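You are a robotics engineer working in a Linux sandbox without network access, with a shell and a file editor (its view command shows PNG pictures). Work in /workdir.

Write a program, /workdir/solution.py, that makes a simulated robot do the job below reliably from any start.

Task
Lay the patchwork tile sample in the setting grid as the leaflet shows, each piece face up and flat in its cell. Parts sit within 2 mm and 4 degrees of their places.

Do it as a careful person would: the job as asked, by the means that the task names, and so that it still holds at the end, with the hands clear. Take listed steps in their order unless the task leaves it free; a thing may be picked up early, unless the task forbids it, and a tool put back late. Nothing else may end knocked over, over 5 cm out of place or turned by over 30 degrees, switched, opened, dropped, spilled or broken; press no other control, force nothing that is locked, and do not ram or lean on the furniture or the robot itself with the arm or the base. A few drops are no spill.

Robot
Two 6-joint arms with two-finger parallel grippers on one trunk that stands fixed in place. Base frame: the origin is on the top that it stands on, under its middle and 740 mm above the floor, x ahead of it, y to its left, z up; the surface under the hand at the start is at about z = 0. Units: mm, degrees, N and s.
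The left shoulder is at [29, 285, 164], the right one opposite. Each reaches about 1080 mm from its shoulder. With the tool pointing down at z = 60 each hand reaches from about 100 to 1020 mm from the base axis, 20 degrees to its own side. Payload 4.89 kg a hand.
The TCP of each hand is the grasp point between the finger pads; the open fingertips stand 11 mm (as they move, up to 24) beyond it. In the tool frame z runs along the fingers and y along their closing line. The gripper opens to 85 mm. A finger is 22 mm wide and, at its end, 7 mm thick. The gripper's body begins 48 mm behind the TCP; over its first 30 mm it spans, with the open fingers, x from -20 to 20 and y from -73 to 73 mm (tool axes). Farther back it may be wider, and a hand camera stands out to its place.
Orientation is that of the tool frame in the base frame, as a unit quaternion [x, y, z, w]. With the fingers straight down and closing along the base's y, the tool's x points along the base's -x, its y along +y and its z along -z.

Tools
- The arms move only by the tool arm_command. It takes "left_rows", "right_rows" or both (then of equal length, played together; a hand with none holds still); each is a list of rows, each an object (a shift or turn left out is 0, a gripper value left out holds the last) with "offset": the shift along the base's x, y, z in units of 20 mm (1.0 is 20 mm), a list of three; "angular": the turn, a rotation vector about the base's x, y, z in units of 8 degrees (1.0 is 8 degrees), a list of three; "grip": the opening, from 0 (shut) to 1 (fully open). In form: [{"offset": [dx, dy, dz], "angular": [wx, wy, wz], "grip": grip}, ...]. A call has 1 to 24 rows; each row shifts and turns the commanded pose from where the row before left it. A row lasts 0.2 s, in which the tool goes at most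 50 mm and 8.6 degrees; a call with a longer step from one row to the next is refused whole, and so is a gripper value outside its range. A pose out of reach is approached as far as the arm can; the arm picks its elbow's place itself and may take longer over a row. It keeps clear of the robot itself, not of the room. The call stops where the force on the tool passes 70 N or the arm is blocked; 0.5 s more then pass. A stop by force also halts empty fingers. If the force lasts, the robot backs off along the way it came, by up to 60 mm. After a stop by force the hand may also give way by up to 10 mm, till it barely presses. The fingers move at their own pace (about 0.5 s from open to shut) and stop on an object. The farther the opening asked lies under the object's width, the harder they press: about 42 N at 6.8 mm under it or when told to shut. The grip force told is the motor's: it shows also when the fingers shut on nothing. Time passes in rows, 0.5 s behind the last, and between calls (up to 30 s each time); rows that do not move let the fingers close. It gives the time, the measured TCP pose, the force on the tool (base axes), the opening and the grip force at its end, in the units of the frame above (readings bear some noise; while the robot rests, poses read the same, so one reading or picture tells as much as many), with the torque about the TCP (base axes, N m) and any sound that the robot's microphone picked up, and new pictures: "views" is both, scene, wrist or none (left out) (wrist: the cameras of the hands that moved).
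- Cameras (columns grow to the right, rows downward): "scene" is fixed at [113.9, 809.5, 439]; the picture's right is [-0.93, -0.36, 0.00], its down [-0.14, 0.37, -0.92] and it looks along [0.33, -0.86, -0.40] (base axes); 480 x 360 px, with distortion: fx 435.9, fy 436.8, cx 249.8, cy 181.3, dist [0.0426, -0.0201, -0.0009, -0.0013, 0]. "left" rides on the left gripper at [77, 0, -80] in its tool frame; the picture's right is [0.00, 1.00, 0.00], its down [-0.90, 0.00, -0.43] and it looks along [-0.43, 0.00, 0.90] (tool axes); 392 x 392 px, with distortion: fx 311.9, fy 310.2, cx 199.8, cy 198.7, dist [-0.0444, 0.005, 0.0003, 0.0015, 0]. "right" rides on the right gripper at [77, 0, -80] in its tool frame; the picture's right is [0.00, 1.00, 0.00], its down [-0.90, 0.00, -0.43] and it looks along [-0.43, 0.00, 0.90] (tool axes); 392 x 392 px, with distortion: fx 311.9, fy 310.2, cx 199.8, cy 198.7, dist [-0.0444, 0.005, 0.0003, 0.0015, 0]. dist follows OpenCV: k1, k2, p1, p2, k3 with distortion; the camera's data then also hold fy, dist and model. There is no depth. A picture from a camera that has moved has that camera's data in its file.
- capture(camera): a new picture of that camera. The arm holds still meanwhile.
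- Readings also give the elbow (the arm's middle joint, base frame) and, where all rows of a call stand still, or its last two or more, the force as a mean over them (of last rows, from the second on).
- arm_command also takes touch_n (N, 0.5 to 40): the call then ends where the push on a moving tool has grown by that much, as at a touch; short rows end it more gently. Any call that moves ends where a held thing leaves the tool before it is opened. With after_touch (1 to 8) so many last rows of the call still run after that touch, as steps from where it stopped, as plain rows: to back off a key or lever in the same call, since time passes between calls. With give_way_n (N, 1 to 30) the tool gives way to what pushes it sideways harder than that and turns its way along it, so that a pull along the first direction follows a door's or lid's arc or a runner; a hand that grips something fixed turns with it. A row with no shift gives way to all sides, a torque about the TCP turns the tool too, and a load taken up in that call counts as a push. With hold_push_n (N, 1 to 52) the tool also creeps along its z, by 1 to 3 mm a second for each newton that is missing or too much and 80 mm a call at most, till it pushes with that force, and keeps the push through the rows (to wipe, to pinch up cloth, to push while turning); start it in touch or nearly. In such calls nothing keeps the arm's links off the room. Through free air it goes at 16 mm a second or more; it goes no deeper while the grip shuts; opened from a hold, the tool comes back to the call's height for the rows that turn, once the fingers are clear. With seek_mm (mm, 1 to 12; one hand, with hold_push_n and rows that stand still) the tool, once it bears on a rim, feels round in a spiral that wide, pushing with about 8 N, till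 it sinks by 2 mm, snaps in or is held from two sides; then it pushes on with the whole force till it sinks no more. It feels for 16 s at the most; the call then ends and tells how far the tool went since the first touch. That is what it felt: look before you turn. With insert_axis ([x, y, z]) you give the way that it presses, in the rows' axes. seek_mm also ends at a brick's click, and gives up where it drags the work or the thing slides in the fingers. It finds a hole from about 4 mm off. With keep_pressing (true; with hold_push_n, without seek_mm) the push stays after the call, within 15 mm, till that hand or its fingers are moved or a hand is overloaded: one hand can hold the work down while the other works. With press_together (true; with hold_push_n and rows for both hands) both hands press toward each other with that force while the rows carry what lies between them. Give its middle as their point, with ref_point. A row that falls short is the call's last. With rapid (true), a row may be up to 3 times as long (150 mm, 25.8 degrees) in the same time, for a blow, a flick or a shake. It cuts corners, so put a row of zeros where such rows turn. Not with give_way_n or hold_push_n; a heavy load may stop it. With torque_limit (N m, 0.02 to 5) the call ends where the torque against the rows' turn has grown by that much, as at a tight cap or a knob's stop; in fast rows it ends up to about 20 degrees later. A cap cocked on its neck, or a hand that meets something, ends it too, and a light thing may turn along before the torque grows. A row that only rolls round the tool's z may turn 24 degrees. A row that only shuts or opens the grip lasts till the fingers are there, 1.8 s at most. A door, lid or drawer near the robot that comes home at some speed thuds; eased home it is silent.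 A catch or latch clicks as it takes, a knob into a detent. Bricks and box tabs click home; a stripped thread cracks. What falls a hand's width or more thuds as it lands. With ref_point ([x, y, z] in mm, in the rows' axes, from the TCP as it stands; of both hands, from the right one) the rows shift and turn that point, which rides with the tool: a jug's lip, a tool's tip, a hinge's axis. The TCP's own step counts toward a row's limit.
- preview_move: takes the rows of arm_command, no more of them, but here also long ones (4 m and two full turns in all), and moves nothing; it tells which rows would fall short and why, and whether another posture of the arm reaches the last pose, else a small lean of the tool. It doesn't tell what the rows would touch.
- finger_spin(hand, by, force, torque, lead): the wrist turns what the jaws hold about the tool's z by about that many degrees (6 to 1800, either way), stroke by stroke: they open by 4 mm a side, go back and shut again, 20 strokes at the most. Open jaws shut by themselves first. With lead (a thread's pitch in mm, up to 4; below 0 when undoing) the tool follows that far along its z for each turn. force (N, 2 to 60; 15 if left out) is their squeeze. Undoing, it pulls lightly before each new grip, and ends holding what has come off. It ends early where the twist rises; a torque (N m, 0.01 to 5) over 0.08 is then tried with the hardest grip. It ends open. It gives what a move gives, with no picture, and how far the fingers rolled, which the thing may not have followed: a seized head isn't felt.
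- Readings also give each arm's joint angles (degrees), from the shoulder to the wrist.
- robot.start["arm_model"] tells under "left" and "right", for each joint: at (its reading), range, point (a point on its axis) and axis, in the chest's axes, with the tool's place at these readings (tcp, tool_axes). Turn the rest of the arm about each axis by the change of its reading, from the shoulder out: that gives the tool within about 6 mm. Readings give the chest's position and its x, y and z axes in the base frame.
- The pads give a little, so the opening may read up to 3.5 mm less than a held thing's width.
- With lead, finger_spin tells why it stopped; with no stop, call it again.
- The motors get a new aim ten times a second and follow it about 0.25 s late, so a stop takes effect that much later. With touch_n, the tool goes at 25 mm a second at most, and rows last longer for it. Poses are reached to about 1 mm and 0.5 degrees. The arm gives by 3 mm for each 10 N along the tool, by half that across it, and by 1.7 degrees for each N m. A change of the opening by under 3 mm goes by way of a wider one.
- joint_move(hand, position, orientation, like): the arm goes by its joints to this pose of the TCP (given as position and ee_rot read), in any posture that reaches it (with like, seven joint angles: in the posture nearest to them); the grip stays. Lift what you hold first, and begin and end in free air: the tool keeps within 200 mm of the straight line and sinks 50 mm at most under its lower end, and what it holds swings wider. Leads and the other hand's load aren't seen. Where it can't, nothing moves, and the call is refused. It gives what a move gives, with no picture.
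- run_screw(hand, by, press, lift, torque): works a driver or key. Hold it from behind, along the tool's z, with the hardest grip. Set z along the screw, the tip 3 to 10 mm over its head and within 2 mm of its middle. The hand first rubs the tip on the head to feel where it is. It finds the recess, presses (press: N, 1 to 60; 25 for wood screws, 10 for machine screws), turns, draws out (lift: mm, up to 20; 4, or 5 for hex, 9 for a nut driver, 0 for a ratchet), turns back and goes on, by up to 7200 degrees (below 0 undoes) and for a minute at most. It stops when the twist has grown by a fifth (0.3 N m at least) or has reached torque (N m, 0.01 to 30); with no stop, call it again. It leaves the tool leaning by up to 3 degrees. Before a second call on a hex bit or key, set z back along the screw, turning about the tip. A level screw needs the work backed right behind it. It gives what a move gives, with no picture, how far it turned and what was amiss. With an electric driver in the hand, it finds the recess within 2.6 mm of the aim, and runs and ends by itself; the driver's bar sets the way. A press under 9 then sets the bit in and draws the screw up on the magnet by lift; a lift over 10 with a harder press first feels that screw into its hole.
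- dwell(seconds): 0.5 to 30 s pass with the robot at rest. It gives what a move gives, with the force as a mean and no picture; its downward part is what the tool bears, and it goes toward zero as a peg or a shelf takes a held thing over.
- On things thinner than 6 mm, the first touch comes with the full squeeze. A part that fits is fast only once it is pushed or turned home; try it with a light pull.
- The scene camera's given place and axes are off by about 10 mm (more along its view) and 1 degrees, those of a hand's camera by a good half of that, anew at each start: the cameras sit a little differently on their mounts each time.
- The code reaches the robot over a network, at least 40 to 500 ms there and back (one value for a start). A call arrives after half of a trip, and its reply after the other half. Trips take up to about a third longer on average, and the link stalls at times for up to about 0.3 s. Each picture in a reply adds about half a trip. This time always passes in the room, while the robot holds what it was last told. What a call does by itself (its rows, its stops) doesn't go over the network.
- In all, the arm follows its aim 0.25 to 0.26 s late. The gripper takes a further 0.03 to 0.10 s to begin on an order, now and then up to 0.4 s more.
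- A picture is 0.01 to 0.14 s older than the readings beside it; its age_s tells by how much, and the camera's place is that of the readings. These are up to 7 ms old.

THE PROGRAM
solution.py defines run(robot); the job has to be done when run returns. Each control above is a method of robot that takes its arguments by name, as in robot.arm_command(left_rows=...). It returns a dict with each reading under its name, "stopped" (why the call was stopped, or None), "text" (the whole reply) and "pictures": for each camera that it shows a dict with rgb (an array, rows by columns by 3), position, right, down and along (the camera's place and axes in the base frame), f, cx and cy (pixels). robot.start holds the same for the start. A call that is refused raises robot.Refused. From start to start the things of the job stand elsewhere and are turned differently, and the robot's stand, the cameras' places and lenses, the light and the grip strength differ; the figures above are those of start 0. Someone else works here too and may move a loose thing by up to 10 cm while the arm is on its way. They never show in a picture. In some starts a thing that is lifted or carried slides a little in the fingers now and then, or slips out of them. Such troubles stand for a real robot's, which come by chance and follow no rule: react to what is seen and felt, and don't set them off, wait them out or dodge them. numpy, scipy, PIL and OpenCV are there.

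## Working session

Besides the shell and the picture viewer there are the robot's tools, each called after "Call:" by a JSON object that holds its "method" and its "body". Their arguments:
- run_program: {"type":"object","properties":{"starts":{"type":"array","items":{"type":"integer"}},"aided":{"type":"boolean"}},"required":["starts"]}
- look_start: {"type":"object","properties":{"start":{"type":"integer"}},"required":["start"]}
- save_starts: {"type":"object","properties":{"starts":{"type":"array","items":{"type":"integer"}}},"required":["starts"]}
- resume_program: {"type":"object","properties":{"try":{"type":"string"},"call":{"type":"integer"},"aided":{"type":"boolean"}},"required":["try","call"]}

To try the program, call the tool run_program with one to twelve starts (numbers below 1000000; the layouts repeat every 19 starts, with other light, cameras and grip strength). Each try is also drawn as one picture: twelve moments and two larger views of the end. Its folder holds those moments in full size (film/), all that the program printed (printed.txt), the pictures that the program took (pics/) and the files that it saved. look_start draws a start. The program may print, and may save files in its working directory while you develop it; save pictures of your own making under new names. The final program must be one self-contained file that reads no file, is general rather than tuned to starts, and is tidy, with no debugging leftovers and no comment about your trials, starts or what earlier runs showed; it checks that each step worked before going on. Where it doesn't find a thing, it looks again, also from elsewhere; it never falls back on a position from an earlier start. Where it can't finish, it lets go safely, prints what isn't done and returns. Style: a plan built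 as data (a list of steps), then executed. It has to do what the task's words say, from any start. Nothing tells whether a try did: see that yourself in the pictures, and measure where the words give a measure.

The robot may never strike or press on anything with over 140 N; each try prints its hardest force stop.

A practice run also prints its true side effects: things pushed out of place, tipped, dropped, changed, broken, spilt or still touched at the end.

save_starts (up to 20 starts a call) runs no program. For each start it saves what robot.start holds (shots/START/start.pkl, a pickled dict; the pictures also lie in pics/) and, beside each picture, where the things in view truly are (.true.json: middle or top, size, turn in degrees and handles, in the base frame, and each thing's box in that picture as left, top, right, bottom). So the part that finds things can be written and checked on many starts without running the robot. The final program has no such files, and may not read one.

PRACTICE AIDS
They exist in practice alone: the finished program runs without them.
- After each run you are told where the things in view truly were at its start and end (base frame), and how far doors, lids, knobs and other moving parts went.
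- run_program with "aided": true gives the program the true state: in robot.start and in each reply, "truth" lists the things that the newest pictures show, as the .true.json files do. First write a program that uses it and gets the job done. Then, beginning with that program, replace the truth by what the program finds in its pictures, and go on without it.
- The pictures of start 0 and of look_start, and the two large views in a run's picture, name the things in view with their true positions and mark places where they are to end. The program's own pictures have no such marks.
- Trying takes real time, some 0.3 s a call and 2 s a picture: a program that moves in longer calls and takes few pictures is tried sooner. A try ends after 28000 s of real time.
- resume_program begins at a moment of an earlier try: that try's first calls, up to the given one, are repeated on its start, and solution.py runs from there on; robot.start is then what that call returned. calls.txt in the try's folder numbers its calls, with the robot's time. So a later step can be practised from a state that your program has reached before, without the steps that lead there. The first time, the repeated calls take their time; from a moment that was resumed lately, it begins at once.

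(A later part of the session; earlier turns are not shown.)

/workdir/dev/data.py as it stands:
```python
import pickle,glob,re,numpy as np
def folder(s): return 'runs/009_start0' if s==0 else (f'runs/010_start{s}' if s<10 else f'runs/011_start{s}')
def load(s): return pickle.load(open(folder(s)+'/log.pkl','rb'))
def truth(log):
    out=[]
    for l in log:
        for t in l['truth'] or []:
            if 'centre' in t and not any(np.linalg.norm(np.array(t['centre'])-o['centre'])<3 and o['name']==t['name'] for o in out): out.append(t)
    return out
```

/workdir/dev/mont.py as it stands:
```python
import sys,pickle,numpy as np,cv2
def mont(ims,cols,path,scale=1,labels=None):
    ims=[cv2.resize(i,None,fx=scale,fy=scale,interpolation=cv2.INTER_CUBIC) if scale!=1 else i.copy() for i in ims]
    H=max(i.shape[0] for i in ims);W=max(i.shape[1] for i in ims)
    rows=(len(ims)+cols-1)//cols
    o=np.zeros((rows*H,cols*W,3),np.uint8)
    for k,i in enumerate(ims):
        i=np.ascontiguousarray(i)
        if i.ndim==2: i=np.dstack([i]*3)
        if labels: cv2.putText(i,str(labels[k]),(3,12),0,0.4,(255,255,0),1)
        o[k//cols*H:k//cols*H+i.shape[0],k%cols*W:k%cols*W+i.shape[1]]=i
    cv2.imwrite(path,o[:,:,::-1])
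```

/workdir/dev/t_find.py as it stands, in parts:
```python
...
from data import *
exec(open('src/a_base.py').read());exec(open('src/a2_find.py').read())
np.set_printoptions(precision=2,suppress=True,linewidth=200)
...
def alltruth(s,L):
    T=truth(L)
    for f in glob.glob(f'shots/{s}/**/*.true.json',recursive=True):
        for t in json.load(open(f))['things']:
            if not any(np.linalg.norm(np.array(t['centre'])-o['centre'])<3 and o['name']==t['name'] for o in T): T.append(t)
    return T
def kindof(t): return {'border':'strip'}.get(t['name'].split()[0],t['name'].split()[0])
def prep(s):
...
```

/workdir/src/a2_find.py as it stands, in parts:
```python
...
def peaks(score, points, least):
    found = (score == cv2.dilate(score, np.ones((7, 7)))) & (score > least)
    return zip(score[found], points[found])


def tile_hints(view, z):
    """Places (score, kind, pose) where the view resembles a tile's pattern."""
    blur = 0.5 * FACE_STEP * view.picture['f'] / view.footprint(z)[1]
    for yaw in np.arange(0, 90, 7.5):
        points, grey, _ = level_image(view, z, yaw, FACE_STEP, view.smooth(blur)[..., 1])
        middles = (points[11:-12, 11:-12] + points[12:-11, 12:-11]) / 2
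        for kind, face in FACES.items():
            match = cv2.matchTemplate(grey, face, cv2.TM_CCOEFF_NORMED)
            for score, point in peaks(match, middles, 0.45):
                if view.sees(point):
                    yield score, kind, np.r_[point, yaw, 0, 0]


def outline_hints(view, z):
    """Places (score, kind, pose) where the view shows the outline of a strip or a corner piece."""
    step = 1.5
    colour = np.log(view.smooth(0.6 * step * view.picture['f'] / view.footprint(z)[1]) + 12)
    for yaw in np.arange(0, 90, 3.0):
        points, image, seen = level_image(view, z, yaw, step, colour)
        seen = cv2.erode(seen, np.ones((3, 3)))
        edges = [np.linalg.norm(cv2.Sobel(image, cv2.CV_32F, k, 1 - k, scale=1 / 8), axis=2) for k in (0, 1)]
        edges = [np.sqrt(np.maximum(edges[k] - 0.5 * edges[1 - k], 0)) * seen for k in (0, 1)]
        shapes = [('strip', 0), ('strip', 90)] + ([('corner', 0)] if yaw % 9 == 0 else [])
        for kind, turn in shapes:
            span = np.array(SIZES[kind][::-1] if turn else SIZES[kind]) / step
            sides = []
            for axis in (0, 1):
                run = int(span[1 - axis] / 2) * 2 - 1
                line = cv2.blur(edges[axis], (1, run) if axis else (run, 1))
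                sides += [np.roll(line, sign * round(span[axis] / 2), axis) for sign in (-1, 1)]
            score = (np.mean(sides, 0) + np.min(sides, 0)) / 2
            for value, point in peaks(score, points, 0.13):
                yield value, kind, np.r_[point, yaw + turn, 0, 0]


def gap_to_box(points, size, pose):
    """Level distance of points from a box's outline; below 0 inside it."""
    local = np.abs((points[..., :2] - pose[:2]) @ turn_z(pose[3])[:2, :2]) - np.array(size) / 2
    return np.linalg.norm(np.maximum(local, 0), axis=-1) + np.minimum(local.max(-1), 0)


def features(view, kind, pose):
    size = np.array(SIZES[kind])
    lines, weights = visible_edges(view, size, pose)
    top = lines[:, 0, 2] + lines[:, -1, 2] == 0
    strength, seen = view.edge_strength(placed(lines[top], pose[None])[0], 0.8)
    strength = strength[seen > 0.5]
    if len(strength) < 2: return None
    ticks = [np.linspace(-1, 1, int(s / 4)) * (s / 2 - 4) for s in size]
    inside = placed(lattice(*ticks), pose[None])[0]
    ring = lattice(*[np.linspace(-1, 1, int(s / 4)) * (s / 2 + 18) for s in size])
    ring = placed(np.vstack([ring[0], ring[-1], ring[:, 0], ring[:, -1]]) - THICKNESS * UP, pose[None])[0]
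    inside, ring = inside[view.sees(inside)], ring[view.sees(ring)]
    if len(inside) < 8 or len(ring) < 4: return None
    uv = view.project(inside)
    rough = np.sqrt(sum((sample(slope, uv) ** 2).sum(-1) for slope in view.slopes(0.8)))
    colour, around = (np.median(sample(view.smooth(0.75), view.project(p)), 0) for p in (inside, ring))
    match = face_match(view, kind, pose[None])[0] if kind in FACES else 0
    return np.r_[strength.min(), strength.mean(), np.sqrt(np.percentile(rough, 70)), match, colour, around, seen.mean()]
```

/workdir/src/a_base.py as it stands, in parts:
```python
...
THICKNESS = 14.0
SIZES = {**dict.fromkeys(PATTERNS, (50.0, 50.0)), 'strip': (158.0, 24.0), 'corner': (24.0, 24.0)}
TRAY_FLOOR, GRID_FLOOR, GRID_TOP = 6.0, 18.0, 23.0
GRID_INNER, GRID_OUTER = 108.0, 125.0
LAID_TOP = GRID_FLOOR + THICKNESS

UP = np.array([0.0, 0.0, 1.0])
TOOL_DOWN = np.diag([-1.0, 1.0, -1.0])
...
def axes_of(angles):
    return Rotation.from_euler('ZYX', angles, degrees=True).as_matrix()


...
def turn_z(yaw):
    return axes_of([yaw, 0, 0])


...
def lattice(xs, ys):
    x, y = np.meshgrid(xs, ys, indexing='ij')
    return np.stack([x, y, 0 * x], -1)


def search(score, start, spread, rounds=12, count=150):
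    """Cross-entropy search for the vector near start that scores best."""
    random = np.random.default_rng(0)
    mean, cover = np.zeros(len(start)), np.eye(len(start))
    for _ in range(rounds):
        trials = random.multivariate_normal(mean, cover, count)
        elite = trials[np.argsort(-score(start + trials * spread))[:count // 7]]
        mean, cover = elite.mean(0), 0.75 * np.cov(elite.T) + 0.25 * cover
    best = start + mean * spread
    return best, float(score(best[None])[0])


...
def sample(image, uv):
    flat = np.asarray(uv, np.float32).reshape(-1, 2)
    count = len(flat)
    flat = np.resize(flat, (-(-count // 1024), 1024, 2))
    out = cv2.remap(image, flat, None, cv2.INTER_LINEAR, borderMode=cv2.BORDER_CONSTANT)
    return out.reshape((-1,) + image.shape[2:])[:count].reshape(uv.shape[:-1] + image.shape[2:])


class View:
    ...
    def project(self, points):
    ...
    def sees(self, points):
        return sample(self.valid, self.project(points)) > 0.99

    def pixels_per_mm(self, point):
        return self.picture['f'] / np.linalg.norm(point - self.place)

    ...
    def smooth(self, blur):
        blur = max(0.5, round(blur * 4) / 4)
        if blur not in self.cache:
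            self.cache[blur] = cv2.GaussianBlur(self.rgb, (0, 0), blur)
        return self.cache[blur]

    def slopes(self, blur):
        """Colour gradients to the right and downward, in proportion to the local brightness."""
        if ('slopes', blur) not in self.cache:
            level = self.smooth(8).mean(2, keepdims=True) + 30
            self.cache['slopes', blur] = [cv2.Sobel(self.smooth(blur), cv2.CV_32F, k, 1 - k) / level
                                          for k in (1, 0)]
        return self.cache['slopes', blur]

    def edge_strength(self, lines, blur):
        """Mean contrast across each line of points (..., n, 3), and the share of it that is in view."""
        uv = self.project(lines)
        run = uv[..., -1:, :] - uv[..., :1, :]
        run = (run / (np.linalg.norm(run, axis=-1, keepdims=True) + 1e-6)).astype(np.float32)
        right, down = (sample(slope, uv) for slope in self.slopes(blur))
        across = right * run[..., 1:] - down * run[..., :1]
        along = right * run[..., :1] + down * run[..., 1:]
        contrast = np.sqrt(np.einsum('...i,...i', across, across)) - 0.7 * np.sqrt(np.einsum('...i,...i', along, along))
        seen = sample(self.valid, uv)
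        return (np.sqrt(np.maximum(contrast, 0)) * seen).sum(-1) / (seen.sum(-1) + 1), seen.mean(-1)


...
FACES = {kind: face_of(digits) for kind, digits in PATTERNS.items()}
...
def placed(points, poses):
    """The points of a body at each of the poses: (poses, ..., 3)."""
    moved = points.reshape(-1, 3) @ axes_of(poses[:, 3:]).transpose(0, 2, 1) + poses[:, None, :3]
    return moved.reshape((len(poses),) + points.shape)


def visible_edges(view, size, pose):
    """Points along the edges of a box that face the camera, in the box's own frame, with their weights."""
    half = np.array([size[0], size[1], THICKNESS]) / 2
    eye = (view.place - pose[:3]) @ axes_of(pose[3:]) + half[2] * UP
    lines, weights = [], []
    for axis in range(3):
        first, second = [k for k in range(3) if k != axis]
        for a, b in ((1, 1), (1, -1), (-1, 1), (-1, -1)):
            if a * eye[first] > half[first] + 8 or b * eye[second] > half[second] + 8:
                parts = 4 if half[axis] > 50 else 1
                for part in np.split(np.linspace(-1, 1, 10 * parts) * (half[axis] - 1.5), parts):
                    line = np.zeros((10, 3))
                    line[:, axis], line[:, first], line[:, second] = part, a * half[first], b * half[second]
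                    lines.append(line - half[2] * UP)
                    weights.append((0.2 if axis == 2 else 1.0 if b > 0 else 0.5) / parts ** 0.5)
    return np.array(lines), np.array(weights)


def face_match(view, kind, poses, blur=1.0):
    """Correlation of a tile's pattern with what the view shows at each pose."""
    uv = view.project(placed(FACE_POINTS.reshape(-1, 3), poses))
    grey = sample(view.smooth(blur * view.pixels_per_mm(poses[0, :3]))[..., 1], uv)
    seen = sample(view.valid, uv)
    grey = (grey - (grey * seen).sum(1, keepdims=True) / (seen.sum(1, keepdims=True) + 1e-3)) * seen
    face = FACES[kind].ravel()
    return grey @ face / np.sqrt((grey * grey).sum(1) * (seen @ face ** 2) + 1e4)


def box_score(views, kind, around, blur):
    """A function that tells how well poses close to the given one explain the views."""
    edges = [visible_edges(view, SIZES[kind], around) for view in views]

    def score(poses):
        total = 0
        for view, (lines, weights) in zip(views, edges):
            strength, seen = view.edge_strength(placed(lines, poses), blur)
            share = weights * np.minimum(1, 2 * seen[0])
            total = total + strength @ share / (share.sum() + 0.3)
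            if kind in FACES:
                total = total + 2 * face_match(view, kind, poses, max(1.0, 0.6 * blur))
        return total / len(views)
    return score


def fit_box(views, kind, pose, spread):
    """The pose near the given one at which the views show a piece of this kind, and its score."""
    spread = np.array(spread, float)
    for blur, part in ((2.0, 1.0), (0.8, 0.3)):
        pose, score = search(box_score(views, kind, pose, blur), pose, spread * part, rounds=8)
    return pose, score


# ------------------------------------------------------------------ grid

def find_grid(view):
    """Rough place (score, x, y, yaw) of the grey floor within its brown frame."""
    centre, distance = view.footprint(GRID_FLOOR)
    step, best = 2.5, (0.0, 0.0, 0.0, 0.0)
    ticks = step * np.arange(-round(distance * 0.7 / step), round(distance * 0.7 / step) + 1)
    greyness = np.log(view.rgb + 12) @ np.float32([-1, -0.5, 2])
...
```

```bash
cd /workdir && cat > dev/t_stat2.py <<'E'
import sys;sys.path.insert(0,'dev')
from t_find import *
from mont import mont
O=pickle.load(open('tmp/f0.pkl','rb'))+pickle.load(open('tmp/f1.pkl','rb'))
def feat(o):
    f=o[6]; c,a=np.log(f[4:7]+12),np.log(f[7:10]+12)
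    return np.r_[o[3],f[:4],c[1]-a[1],(c[2]-c[0])-(a[2]-a[0]),(c[1]-c[0])-(a[1]-a[0]),a[2]-a[0],c[2]-c[0],f[10]]
P={s:prep(s)[1:] for s in range(19)}
ims=[];lab=[]
for kind in ('corner','strip'):
  for want in (False,True):
    n=0
    for o in O:
        if o[2]!=kind or o[7]!=want: continue
        f=feat(o)
        if kind=='corner': good=f[1]>.3 and f[2]>.6 and f[3]<.65*f[2] and (f[6]<0.05 or f[5]>.1 and o[6][4]>200)
        else: good=f[1]>.3 and f[2]>.6 and f[3]<.65*f[2] and f[6]>.12
        if good!=want:
            V,g=P[o[0]];v=V[o[1]]
            h=40 if kind=='corner' else 100
            ims.append(sample(v.rgb,v.project(lattice(*[np.linspace(-h,h,90)]*2)@turn_z(o[5][3]).T+o[5][:3])).astype(np.uint8)); lab.append(f"{len(lab)}{'T' if want else 'F'}")
            if want and n<12: print(lab[-1],o[0],o[1],f[[0,1,2,3,5,6]],o[6][4:7].round())
            n+=1
    print(kind,want,n)
mont(ims[:120],15,'tmp/a.png',1,lab)
E
python3 dev/t_stat2.py
```

```text
corner False 25
25T 6 5 [ 0.27  0.35  0.71  0.5  -0.14 -0.16] [122. 100.  48.]
26T 8 4 [0.41 0.76 1.15 0.35 0.08 0.27] [255. 255. 254.]
27T 10 6 [ 0.35  0.23  0.66  0.47 -0.33 -0.33] [153. 118.  62.]
28T 3 5 [0.41 0.61 1.03 0.3  0.07 0.3 ] [255. 255. 254.]
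29T 3 5 [0.33 0.71 1.01 0.31 0.06 0.28] [255. 255. 254.]
30T 3 6 [0.39 0.78 1.08 0.39 0.09 0.3 ] [255. 255. 238.]
31T 7 4 [0.44 0.78 1.12 0.33 0.08 0.28] [255. 255. 254.]
32T 9 5 [ 0.37  0.64  1.    0.72 -0.01 -0.17] [166. 128.  65.]
33T 9 6 [ 0.4   0.77  1.04  0.68 -0.03 -0.19] [165. 127.  64.]
34T 13 0 [ 0.45  0.99  1.09  0.75  0.08 -0.11] [117.  89.  42.]
35T 17 5 [ 0.31  0.51  0.64  0.46 -0.05 -0.42] [239. 190.  99.]
corner True 11
strip False 15
51T 0 6 [ 0.44  0.1   0.76  0.55 -0.64  0.32] [89. 84. 76.]
52T 2 6 [ 0.45  0.1   0.81  0.56 -0.67  0.27] [115. 109. 102.]
53T 4 6 [ 0.44  0.08  0.82  0.51 -0.7   0.3 ] [88. 81. 75.]
54T 6 6 [ 0.43  0.04  0.78  0.57 -0.66  0.31] [79. 76. 70.]
55T 6 7 [ 0.3   0.08  0.57  0.65  0.11 -0.03] [152. 135.  97.]
56T 8 6 [ 0.48  0.05  0.81  0.57 -0.67  0.28] [116. 114. 111.]
57T 10 6 [ 0.48  0.19  0.89  0.39 -0.67  0.29] [100.  93.  90.]
58T 12 6 [ 0.48  0.03  0.88  0.46 -0.61  0.31] [82. 80. 79.]
59T 14 6 [ 0.42  0.12  0.76  0.59 -0.67  0.31] [85. 76. 69.]
60T 16 6 [ 0.44  0.11  0.8   0.57 -0.71  0.31] [76. 68. 62.]
61T 18 6 [ 0.41  0.11  0.7   0.54 -0.7   0.33] [73. 65. 58.]
62T 1 6 [ 0.41  0.16  0.74  0.52 -0.63  0.25] [123. 111. 105.]
strip True 20
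```

View /workdir/tmp/a.png

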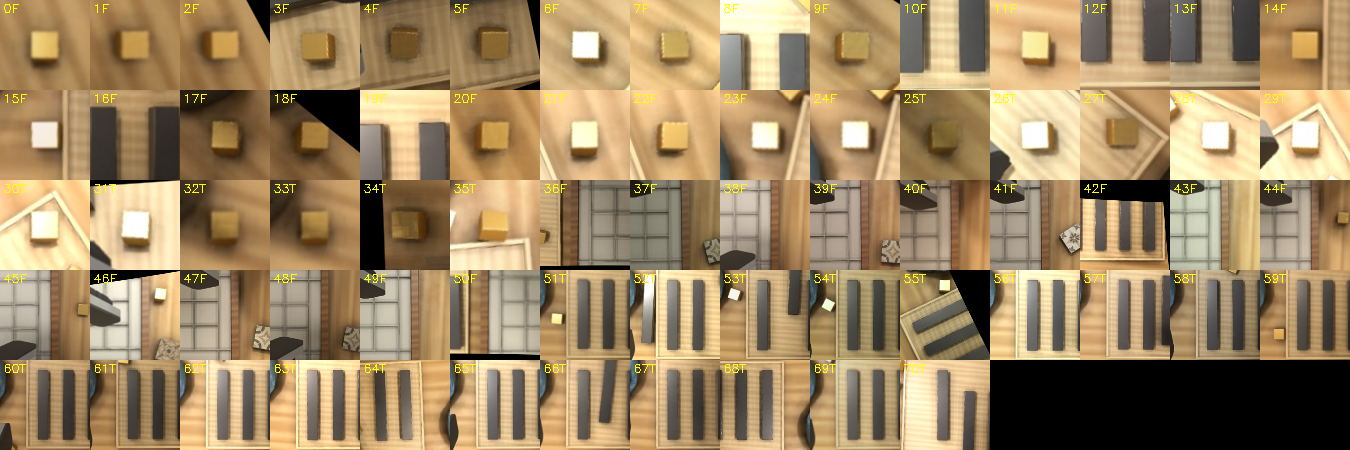

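```bash
cd /workdir && cat > dev/t_dbg.py <<'E'
import sys;sys.path.insert(0,'dev')
from t_find import *
from mont import mont
def draw(v,kind,p,k=4,pad=25):
    lines,w=visible_edges(v,SIZES[kind],p)
    uv=v.project(placed(lines,p[None])[0])
    im=cv2.resize(v.rgb.astype(np.uint8),None,fx=k,fy=k,interpolation=cv2.INTER_CUBIC)
    for q in uv.reshape(-1,2): cv2.circle(im,tuple(np.int32((q+.5)*k-.5+.5)),1,(255,0,0),-1)
    lo=np.maximum(0,np.int32((uv.min((0,1))-pad)*k));hi=np.int32((uv.max((0,1))+pad)*k)
    return im[lo[1]:hi[1],lo[0]:hi[0]]
if __name__=='__main__':
    O=pickle.load(open('tmp/f0.pkl','rb'))
    ims=[]
    for o in O:
        if o[2]=='strip' and o[7] and o[0] in(0,2) and o[1]==6:
            v=prep(o[0])[1][6]; print(o[5],o[8]['centre'],o[6][:2]); ims.append(draw(v,'strip',o[5],4,10))
    mont(ims,6,'tmp/a.png')
E
python3 dev/t_dbg.py
```

```text
[ 382.21 -256.53   17.39    0.35   -0.34    3.46] [382.0, -256.0, 13.0] [0.82 1.1 ]
[ 382.89 -312.71   23.08   -0.35    4.58   -1.6 ] [382.0, -313.0, 13.0] [0.81 1.04]
[ 383.22 -365.52   23.16   -0.05    4.99    0.72] [382.0, -370.0, 13.0] [0.1  0.76]
[ 382.64 -262.83   24.69    0.45    4.79    0.  ] [382.0, -263.0, 13.0] [0.62 1.16]
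[ 382.3  -314.72   20.69    0.71    1.15    0.7 ] [382.0, -320.0, 13.0] [0.1  0.81]
[ 370.3  -377.54   13.36  177.65    0.55   -3.37] [369.0, -377.0, 7.0] [0.82 1.27]
[ 380.27 -149.14   19.97  179.93    1.51   -1.81] [382.0, -149.0, 13.0] [0.59 0.92]
```

View /workdir/tmp/a.png

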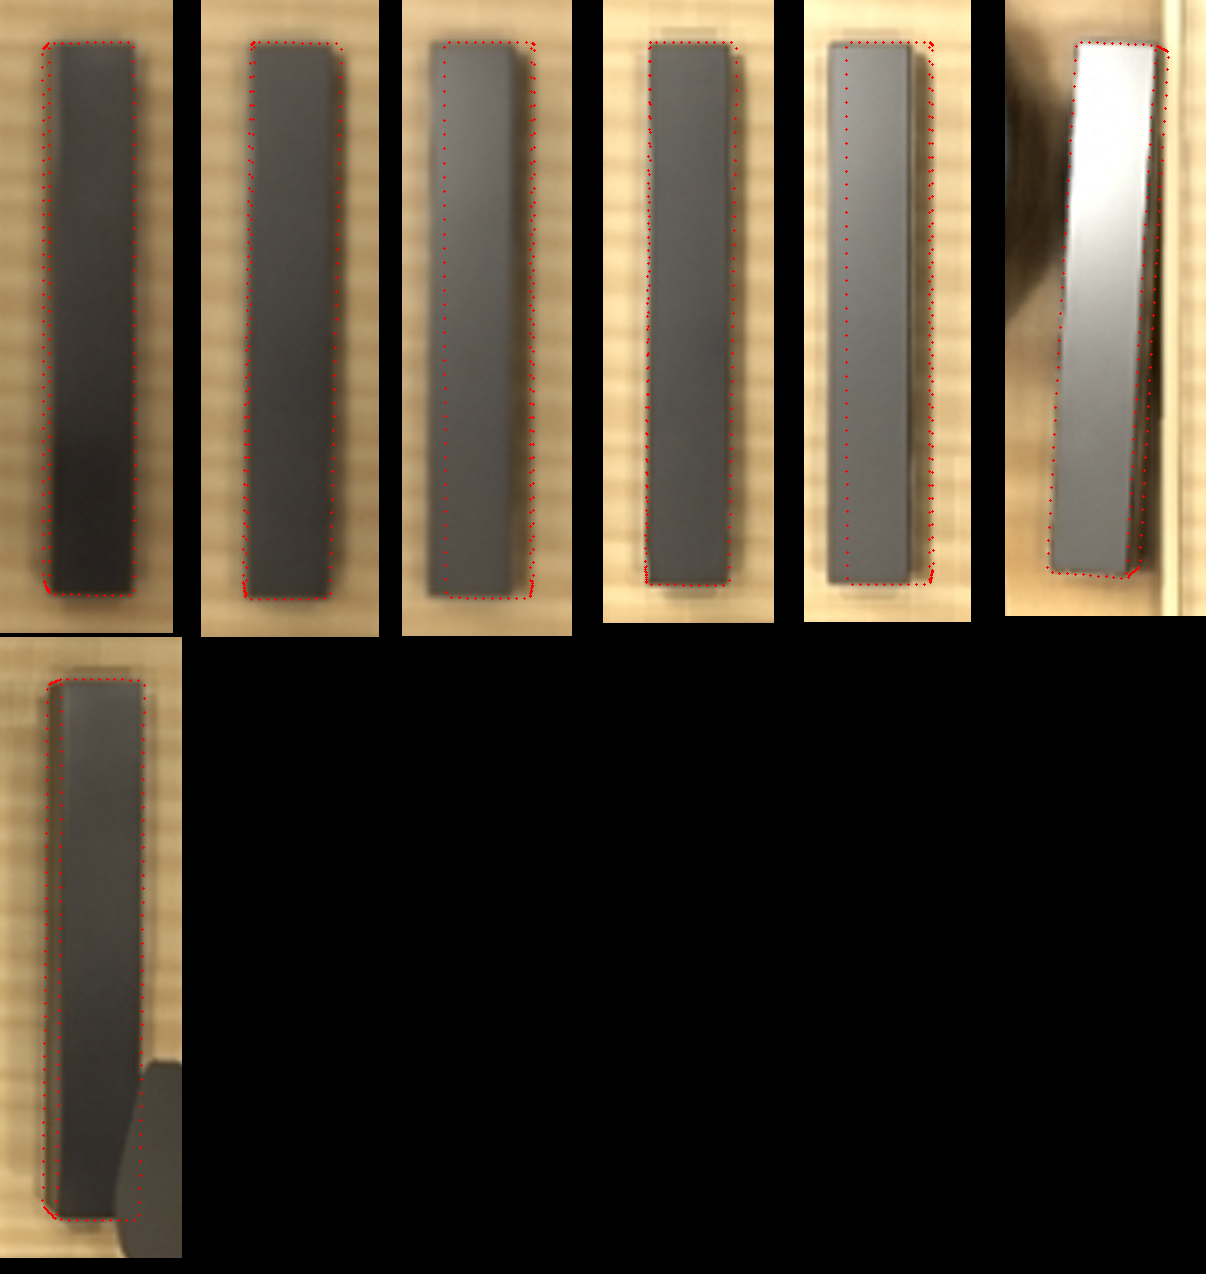

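```bash
cd /workdir && python3 - <<'E'
s=open('src/a_base.py').read()
a=s.index("    def slopes(self, blur):"); b=s.index("    def edge_strength")
s=s[:a]+'''    def tints(self, blur):
        """Blueness and greenness, which shadows hardly change."""
        return np.log(self.smooth(blur) + 12) @ np.float32([[-1, -0.5], [0, 1], [1, -0.5]])

    def slopes(self, blur):
        """Gradients of relative brightness and of the tints, to the right and downward."""
        if ('slopes', blur) not in self.cache:
            grey, level = self.smooth(blur).mean(2), self.smooth(8).mean(2) + 30
            tints = 2.5 * self.tints(blur + 0.25)
            self.cache['slopes', blur] = [np.dstack([1.7 * cv2.Sobel(grey, cv2.CV_32F, k, 1 - k) / level,
                                                     cv2.Sobel(tints, cv2.CV_32F, k, 1 - k)]) for k in (1, 0)]
        return self.cache['slopes', blur]

'''+s[b:]
a=s.index("def visible_edges"); b=s.index("def face_match")
s=s[:a]+'''def top_outline(size):
    """The edges of a box's top face as lines of points in its own frame, long ones in several parts."""
    lines = []
    for axis in (0, 1):
        parts = 4 if size[axis] > 100 else 1
        for part in np.split(np.linspace(-1, 1, 10 * parts) * (size[axis] / 2 - 1.5), parts):
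            for sign in (-1, 1):
                lines.append(np.zeros((10, 3)))
                lines[-1][:, axis], lines[-1][:, 1 - axis] = part, sign * size[1 - axis] / 2
    return np.array(lines)


def visible_edges(view, size, pose):
    """The top edges of a box and those bottom edges that the view tells apart from them, with their weights."""
    top = top_outline(size)
    eye = (view.place - pose[:3]) @ axes_of(pose[3:])
    lengthwise = top[:, 0, 1] == top[:, -1, 1]
    across = np.where(lengthwise, top[:, 0, 1], top[:, 0, 0])
    beyond = np.where(lengthwise, eye[1], eye[0]) * np.sign(across) - np.abs(across)
    parting = THICKNESS * beyond / np.linalg.norm(eye) * view.pixels_per_mm(pose[:3])
    weights = np.where(lengthwise & (size[0] > 100), 0.5, 1.0)
    weights = np.r_[weights, 0.5 * weights * np.clip(parting / 3 - 0.6, 0, 1)]
    return np.vstack([top, top - THICKNESS * UP])[weights > 0], weights[weights > 0]


'''+s[b:]
a=s.index("def box_score"); b=s.index("# ------------------------------------------------------------------ grid")
s=s[:a]+'''def box_score(views, kind, around, blur):
    """A function that tells how well poses close to the given one explain the views."""
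    edges = []
    for view in views:
        lines, weights = visible_edges(view, SIZES[kind], around)
        weights = weights * np.clip(2 * view.sees(placed(lines, around[None])[0]).mean(1) - 0.5, 0, 1)
        edges.append((lines, weights / (weights.sum() + 1e-3)))

    def score(poses):
        total = 0
        for view, (lines, weights) in zip(views, edges):
            total = total + np.log(1 + 5 * view.edge_strength(placed(lines, poses), blur)[0]) @ weights
            if kind in FACES:
                total = total + 3 * face_match(view, kind, poses, max(1.0, 0.6 * blur))
        return total / len(views)
    return score


def fit_box(views, kind, start, spread, rounds=8):
    """The pose at which the views show a piece, within about spread of start along its own axes, and its score."""
    steps = np.diag(np.array(spread, float))
    steps[:3, :3] = steps[:3, :3] @ turn_z(start[3]).T
    shift = np.zeros(6)
    for blur, width in ((2.0, 1.0), (0.8, 0.35)):
        likeness = box_score(views, kind, start + shift @ steps, blur)
        shift, score = search(lambda trials: likeness(start + trials @ steps) - 0.008 * (trials ** 2).sum(1),
                              shift, width, rounds)
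    return start + shift @ steps, score


'''+s[b:]
s=s.replace("def search(score, start, spread, rounds=12, count=150):","def search(score, start, spread, rounds, count=140):")
open('src/a_base.py','w').write(s)

s=open('src/a2_find.py').read()
a=s.index("def features")
s=s[:a]+'''def certainty(view, kind, pose):
    """How clearly the view shows a piece of this kind at the pose; above 1 it counts as seen."""
    size = np.array(SIZES[kind])
    inside = placed(lattice(*[np.linspace(-1, 1, int(s / 4)) * (s / 2 - 4) for s in size]), pose[None])[0]
    if view.sees(inside).mean() < 0.6:
        return 0.0
    if kind in FACES:
        return face_match(view, kind, pose[None])[0] / (0.62 if kind == 'scroll' else 0.72)
    strength, seen = view.edge_strength(placed(top_outline(size), pose[None])[0], 0.8)
    if np.sum(seen < 0.5) > len(seen) // 3:
        return 0.0
    strength = strength[seen >= 0.5]
    uv = view.project(inside[view.sees(inside)])
    rough = np.percentile(sum((sample(slope, uv) ** 2).sum(-1) for slope in view.slopes(0.8)), 60) ** 0.25
    colour = np.median(sample(view.smooth(1), uv), 0)
    blueness = np.log((colour[2] + 12) / (colour[0] + 12)) - view.wood[0]
    if kind == 'strip':
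        tint = blueness / 0.15
    else:
        tint = max(1 - blueness / 0.1, (colour[0] - 200) / 25)
    return min(strength.min() / 0.3, strength.mean() / 0.65, 0.75 * strength.mean() / rough, tint)


def measure(views, kind, start, play=2.0):
    """The pose of a piece near start: level, unless a tilt explains the views clearly better."""
    turn = 0.5 * play if kind == 'strip' else 1.5 * play
    level, plain = fit_box(views, kind, start * [1, 1, 1, 1, 0, 0], [play, play, 3, turn, 0, 0])
    tilts = [3, 10] if kind == 'strip' else [12, 12]
    tilted, score = fit_box(views, kind, np.r_[level[:4], start[4:]], [play, play, 3, turn, *tilts], rounds=14)
    return tilted if score > plain + 0.08 else level


def overlap(kind, pose, other_kind, other_pose):
    """Whether the middle of one piece lies on the other."""
    return min(gap_to_box(pose, SIZES[other_kind], other_pose), gap_to_box(other_pose, SIZES[kind], pose)) < 4


def find_pieces(view, z, kinds, possible):
    """The pieces (kind, pose, certainty) in view with their tops near z, at places that are possible."""
    hints = []
    if any(kind in FACES for kind in kinds):
        hints += tile_hints(view, z)
    if 'strip' in kinds or 'corner' in kinds:
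        hints += outline_hints(view, z)
    found, tried = [], []
    for _, kind, pose in sorted(hints, key=lambda hint: -hint[0])[:1500]:
        if (kind not in kinds or any(kind == k and np.hypot(*(pose - p)[:2]) < 9 for k, p in tried)
                or not possible(pose) or any(overlap(kind, pose, k, p) for k, p, _ in found)):
            continue
        if certainty(view, kind, pose) > 0.45:
            tried.append((kind, pose))
            pose = fit_box([view], kind, pose, [1.5, 1.5, 3, 1 if kind == 'strip' else 3, 0, 0], rounds=5)[0]
            if 0.8 < certainty(view, kind, pose) < 1.1:
                pose = measure([view], kind, pose)
            if certainty(view, kind, pose) > 1:
                found.append((kind, pose, certainty(view, kind, pose)))
    return found


def leaflet_points(leaflets, along, up):
    """Points on the leaflet's sheet for each place (x, y, yaw) of the middle of its lower edge."""
    local = np.stack([up * np.sin(LEAFLET_SLANT), along, up * np.cos(LEAFLET_SLANT)], -1)
    poses = np.zeros((len(leaflets), 6))
    poses[:, [0, 1, 3]] = leaflets
    return placed(local, poses)


def find_leaflet(views, grid):
    """Place (x, y, yaw) of the leaflet's lower edge, by its white margin against the wood, and a score."""
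    half, rise = LEAFLET_WIDTH / 2, np.linspace(10, 110, 8)
    along = np.r_[np.linspace(-1, 1, 16) * (half - 15), np.full(8, -half), np.full(8, half)]
    up = np.r_[np.zeros(16), rise, rise]
    inward_along, inward_up = np.r_[np.zeros(16), np.ones(8), -np.ones(8)], np.r_[np.ones(16), np.zeros(16)]
    tints = [view.tints(1.5)[..., 0] for view in views]

    def score(leaflets, reach=3.0):
        total, count = 0, 0
        pair = [leaflet_points(leaflets, along + k * inward_along, up + 2 * k * inward_up) for k in (reach, -reach)]
        for view, tint in zip(views, tints):
            uv = view.project(np.array(pair))
            seen = sample(view.valid, uv).min(0)
            total, count = total + np.clip(np.subtract(*sample(tint, uv)), -0.3, 0.3) * seen, count + seen
        return (total / (count + 0.3)).mean(1)

    trials = np.array([(x, y, yaw) for x in range(130, 280, 8) for y in range(-150, 151, 12)
                       for yaw in range(-18, 19, 3)]) + [grid[0], grid[1], 0]
    return search(score, trials[score(trials, 7.0).argmax()], np.array([4, 8, 1.5]), 8)

'''
s=s.replace("for score, point in peaks(match, middles, 0.45):","for score, point in peaks(match, middles, 0.58 if kind == 'star' else 0.45):")
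s=s.replace("for value, point in peaks(score, points, 0.13):","for value, point in peaks(score, points, 0.19):")
open('src/a2_find.py','w').write(s)
s=open('src/a_base.py').read()
s=s.replace("LAID_TOP = GRID_FLOOR + THICKNESS\n","LAID_TOP = GRID_FLOOR + THICKNESS\nLEAFLET_WIDTH, LEAFLET_HEIGHT, LEAFLET_DEPTH, LEAFLET_SLANT = 420.0, 265.0, 195.0, np.radians(27)\n")
open('src/a_base.py','w').write(s)
E
cat > dev/t_find2.py <<'E'
import sys;sys.path.insert(0,'dev')
from t_find import *
from t_dbg import draw
from mont import mont
ims=[];lab=[]
for s in map(int,sys.argv[2:]):
    L,V,g=prep(s); A=alltruth(s,L);T=[t for t in A if 'size' in t and t['size'][2]==14]
    t0=time.time()
    lf,sc=find_leaflet(V,g); t1=time.time()
    lt=[(t['centre'],t['yaw']) for t in A if 'leaflet' in t['name']]
    allf=[]
    W=[]
    for k,v in enumerate(V):
        if k%4==0:
            t=np.concatenate([u.tints(1.5)[::4,::4][u.valid[::4,::4]>0] for u in V[k+1:k+4]]); wood=np.median(t,0)
        v.wood=wood
        poss=lambda p: gap_to_box(p,(250,250),np.r_[g[:2],0,g[2]])>5 and gap_to_box(p,(390,420),np.r_[lf[:2]+195*turn_z(lf[2])[:2,0],0,lf[2]])>5
        for kind,p,c in find_pieces(v,17,list(SIZES),poss): allf.append((k,kind,p,c))
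    errs=[];miss=[]
    for t in T:
        n=[f for f in allf if f[1]==kindof(t) and np.hypot(*(f[2][:2]-t['centre'][:2]))<12]
        if not n: miss.append((t['name'],t['centre']))
        errs+=[np.hypot(*(f[2][:2]-t['centre'][:2])) for f in n]
    for f in allf:
        if not any(f[1]==kindof(t) and np.hypot(*(f[2][:2]-t['centre'][:2]))<12 for t in T):
            ims.append(cv2.resize(draw(V[f[0]],f[1],f[2],3,12),(110,110)));lab.append(f'{s} {f[1][:4]} {f[3]:.1f}')
    print(s,f't{t1-t0:.1f} {time.time()-t1:.0f}',lf-[g[0],g[1],0],round(sc,2),[ (np.array(c[:2])-g[:2],y+90) for c,y in lt],'err',np.percentile(errs,[50,100]),miss,flush=True)
if ims: mont(ims[:42],14,sys.argv[1],1,lab)
E
time (OMP_NUM_THREADS=1 python3 dev/t_find2.py tmp/f0.png 0 2 4 6 8 10 12 14 16 18 & OMP_NUM_THREADS=1 python3 dev/t_find2.py tmp/f1.png 1 3 5 7 9 11 13 15 17; wait); python3 -c "
import cv2,numpy as np
cv2.imwrite('tmp/a.png',np.vstack([cv2.imread(f'tmp/f{k}.png') for k in (0,1)]))"
```

```text
0 t1.0 49 [158.95  13.38   0.17] 0.09 [] err [1.29 3.27] []
1 t0.9 63 [177.86   6.97   1.7 ] 0.09 [] err [0.94 2.76] [('border strip', [382.0, -150.0, 13.0])]
2 t0.6 58 [174.3   19.88  -0.31] 0.11 [] err [1.07 4.89] []
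3 t0.7 69 [177.32   9.78  -0.51] 0.09 [(array([275.05,  10.35]), -1.0)] err [1.24 3.21] [('border strip', [378.0, -249.0, 13.0])]
4 t0.6 50 [205.7   18.81   1.84] 0.09 [] err [0.96 2.57] []
5 t0.6 44 [207.97 -12.41   1.37] 0.08 [] err [0.88 1.91] [('border strip', [390.0, -143.0, 13.0])]
6 t0.6 50 [187.87 -25.82  -6.82] 0.09 [] err [0.93 4.93] [('border strip', [386.0, -154.0, 13.0])]
7 t0.7 45 [190.12  33.48   4.07] 0.09 [(array([286.75,  39.53]), 4.0)] err [0.88 2.89] []
8 t0.4 40 [192.8  -45.43   5.95] 0.11 [] err [0.88 2.23] [('border strip', [382.0, -249.0, 13.0])]
9 t0.4 35 [198.12 -32.83  -2.16] 0.08 [] err [0.78 2.06] [('border strip', [332.0, -150.0, 13.0])]
10 t0.3 45 [182.16   4.87  -6.39] 0.08 [] err [1.22 2.67] []
11 t0.5 50 [181.77  -7.11  -2.5 ] 0.08 [] err [1.15 2.36] [('border strip', [386.0, -53.0, 13.0])]
12 t0.6 57 [187.5   38.1    5.09] 0.09 [] err [0.97 1.93] []
13 t0.8 57 [187.71   5.34   4.93] 0.09 [] err [0.84 2.32] [('border strip', [392.0, -348.0, 13.0])]
14 t0.6 44 [163.58  -8.22  -0.63] 0.09 [] err [0.94 2.53] []
15 t0.4 41 [182.95 -32.2    4.33] 0.08 [(array([280.2 , -22.98]), 5.0)] err [0.98 3.79] [('corner piece', [220.0, -427.0, 7.0])]
16 t0.4 47 [193.15  -9.36   7.2 ] 0.08 [(array([287.93,   0.96]), 7.0)] err [0.94 2.38] []
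17 t0.4 46 [167.37  -0.11  -1.35] 0.09 [(array([263.04,  -1.6 ]), -1.0)] err [0.82 3.43] [('border strip', [332.0, -199.0, 13.0]), ('diamond tile', [33.0, 296.0, 7.0])]
18 t0.6 39 [204.36 -18.47  -2.41] 0.09 [] err [0.95 2.04] [('border strip', [382.0, -250.0, 13.0])]
real	8m7.057s
user	15m20.489s
sys	0m6.880s
```

View /workdir/tmp/a.png

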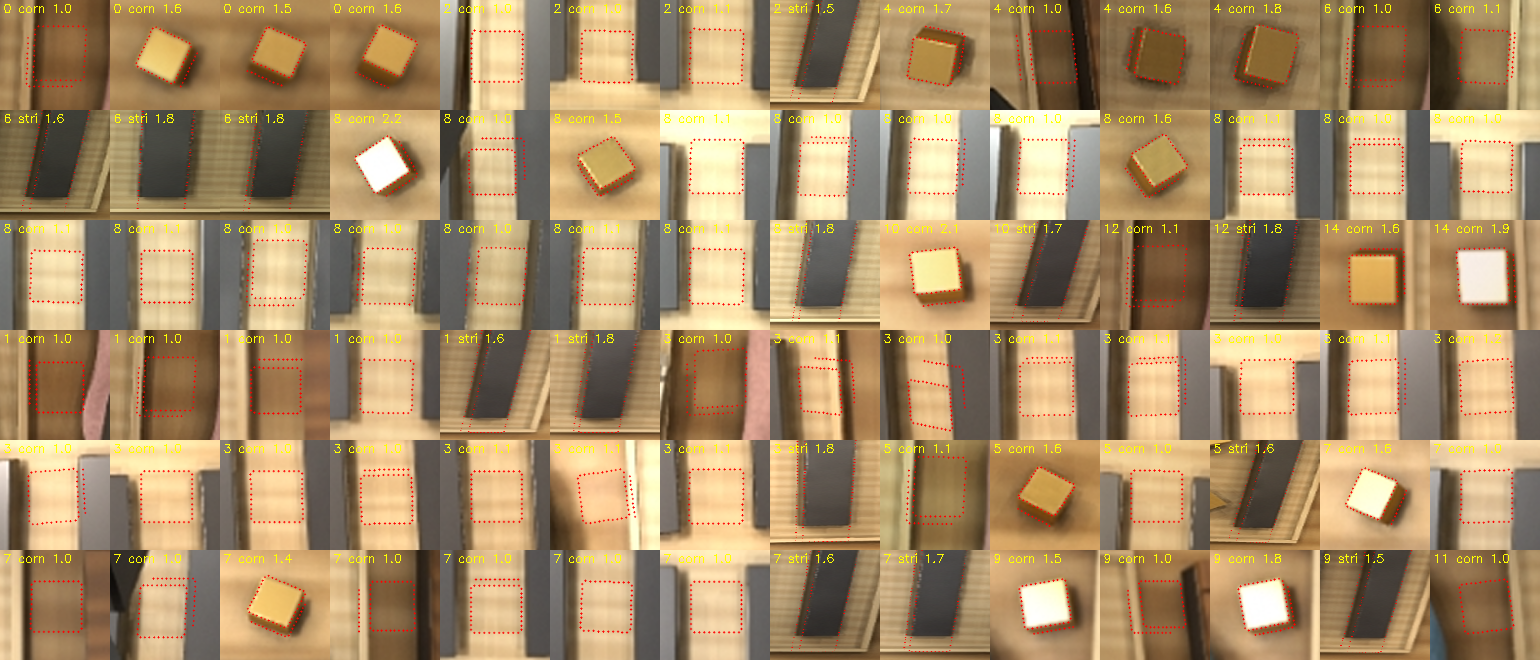

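```bash
cd /workdir
python3 - <<'E'
s=open('src/a_base.py').read()
s=s.replace("""    return axes_of([yaw, 0, 0])
""","""    cos, sin = np.cos(np.radians(yaw)), np.sin(np.radians(yaw))
    return np.array([[cos, -sin, 0.0], [sin, cos, 0.0], [0.0, 0.0, 1.0]])
""")
open('src/a_base.py','w').write(s)
s=open('src/a2_find.py').read()
a=s.index("    colour = np.median(sample(view.smooth(1), uv), 0)"); b=s.index("def measure")
s=s[:a]+'''    colours = sample(view.smooth(1), uv)
    blueness = np.log((colours[:, 2] + 12) / (colours[:, 0] + 12)) - view.wood[0]
    if kind == 'strip':
        tint = 0.5 + np.percentile(blueness, 2) / 0.3
    else:
        tint = max(1 - np.median(blueness) / 0.1, (np.median(colours[:, 0]) - 200) / 25)
    return min(strength.min() / 0.38, strength.mean() / 0.65, 0.75 * strength.mean() / rough, tint)


'''+s[b:]
open('src/a2_find.py','w').write(s)
E
cat > dev/t_prof.py <<'E'
import sys;sys.path.insert(0,'dev')
from t_find import *
from t_dbg import draw
from mont import mont
import cProfile,pstats
L,V,g=prep(15)
wood=np.median(np.concatenate([u.tints(1.5)[::4,::4][u.valid[::4,::4]>0] for u in V[5:8]]),0)
ims=[]
for v in V[5:7]:
    v.wood=wood
    p=measure([v],'corner',np.array([220,-427,14,15,0,0.])); print(p,certainty(v,'corner',p)); ims.append(draw(v,'corner',p,4,25))
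print([t for t in truth(L) if t['centre'][0]==220])
mont(ims,2,'tmp/a.png')
pr=cProfile.Profile();pr.enable()
for v in V[5:7]: print([(k,p[:3].round(),round(c,1)) for k,p,c in find_pieces(v,17,list(SIZES),lambda p:gap_to_box(p,(250,250),np.r_[g[:2],0,g[2]])>5)])
pr.disable();pstats.Stats(pr).sort_stats('cumtime').print_stats(12)
E
python3 dev/t_prof.py | cut -c1-400 | grep -v '^$'
```

```text
[ 220.63 -428.53   14.46   14.16    0.      0.  ] 0.6748923
[ 220.52 -426.97   13.53   12.44    0.      0.  ] 0.76487154
[{'name': 'corner piece', 'centre': [220.0, -427.0, 7.0], 'size': [24.0, 24.0, 14.0], 'yaw': -28.0, 'tilt': 0, 'foot_top_z': [0.0, 14.0]}]
[('corner', array([ 126., -209.,   16.]), np.float32(1.4)), ('strip', array([ 298., -187.,   17.]), np.float32(1.5)), ('corner', array([  80., -290.,   17.]), np.float32(1.3)), ('corner', array([  78., -126.,   17.]), np.float32(1.2)), ('strip', array([ 332., -256.,   17.]), np.float32(1.7))]
[('strip', array([ 332., -256.,   17.]), np.float32(1.5)), ('strip', array([ 332., -313.,   17.]), np.float32(1.6)), ('strip', array([ 332., -371.,   17.]), np.float32(1.6)), ('corner', array([  80., -290.,   17.]), np.float32(1.6)), ('corner', array([ 127., -210.,   17.]), np.float32(1.5)), ('corner', array([  78., -127.,   17.]), np.float32(1.6)), ('strip', array([ 297., -188.,   18.]), np.float
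         1435302 function calls (1435266 primitive calls) in 13.545 seconds
   Ordered by: cumulative time
   List reduced from 274 to 12 due to restriction <12>
   ncalls  tottime  percall  cumtime  percall filename:lineno(function)
        2    0.024    0.012   13.541    6.771 <string>:96(find_pieces)
     1323    0.204    0.000    4.068    0.003 <string>:31(outline_hints)
       89    0.008    0.000    4.027    0.045 <string>:245(fit_box)
      178    0.188    0.001    3.827    0.022 <string>:68(search)
      981    0.146    0.000    3.196    0.003 <string>:59(certainty)
     1212    0.032    0.000    3.109    0.003 <string>:252(<lambda>)
     1212    0.062    0.000    3.062    0.003 <string>:235(score)
     5522    2.618    0.000    3.053    0.001 <string>:117(project)
       84    0.500    0.006    2.831    0.034 <string>:4(level_image)
     2193    0.416    0.000    2.772    0.001 <string>:159(edge_strength)
    11954    0.147    0.000    1.842    0.000 <string>:82(sample)
    57813    1.299    0.000    1.299    0.000 {method 'reduce' of 'numpy.ufunc' objects}
```

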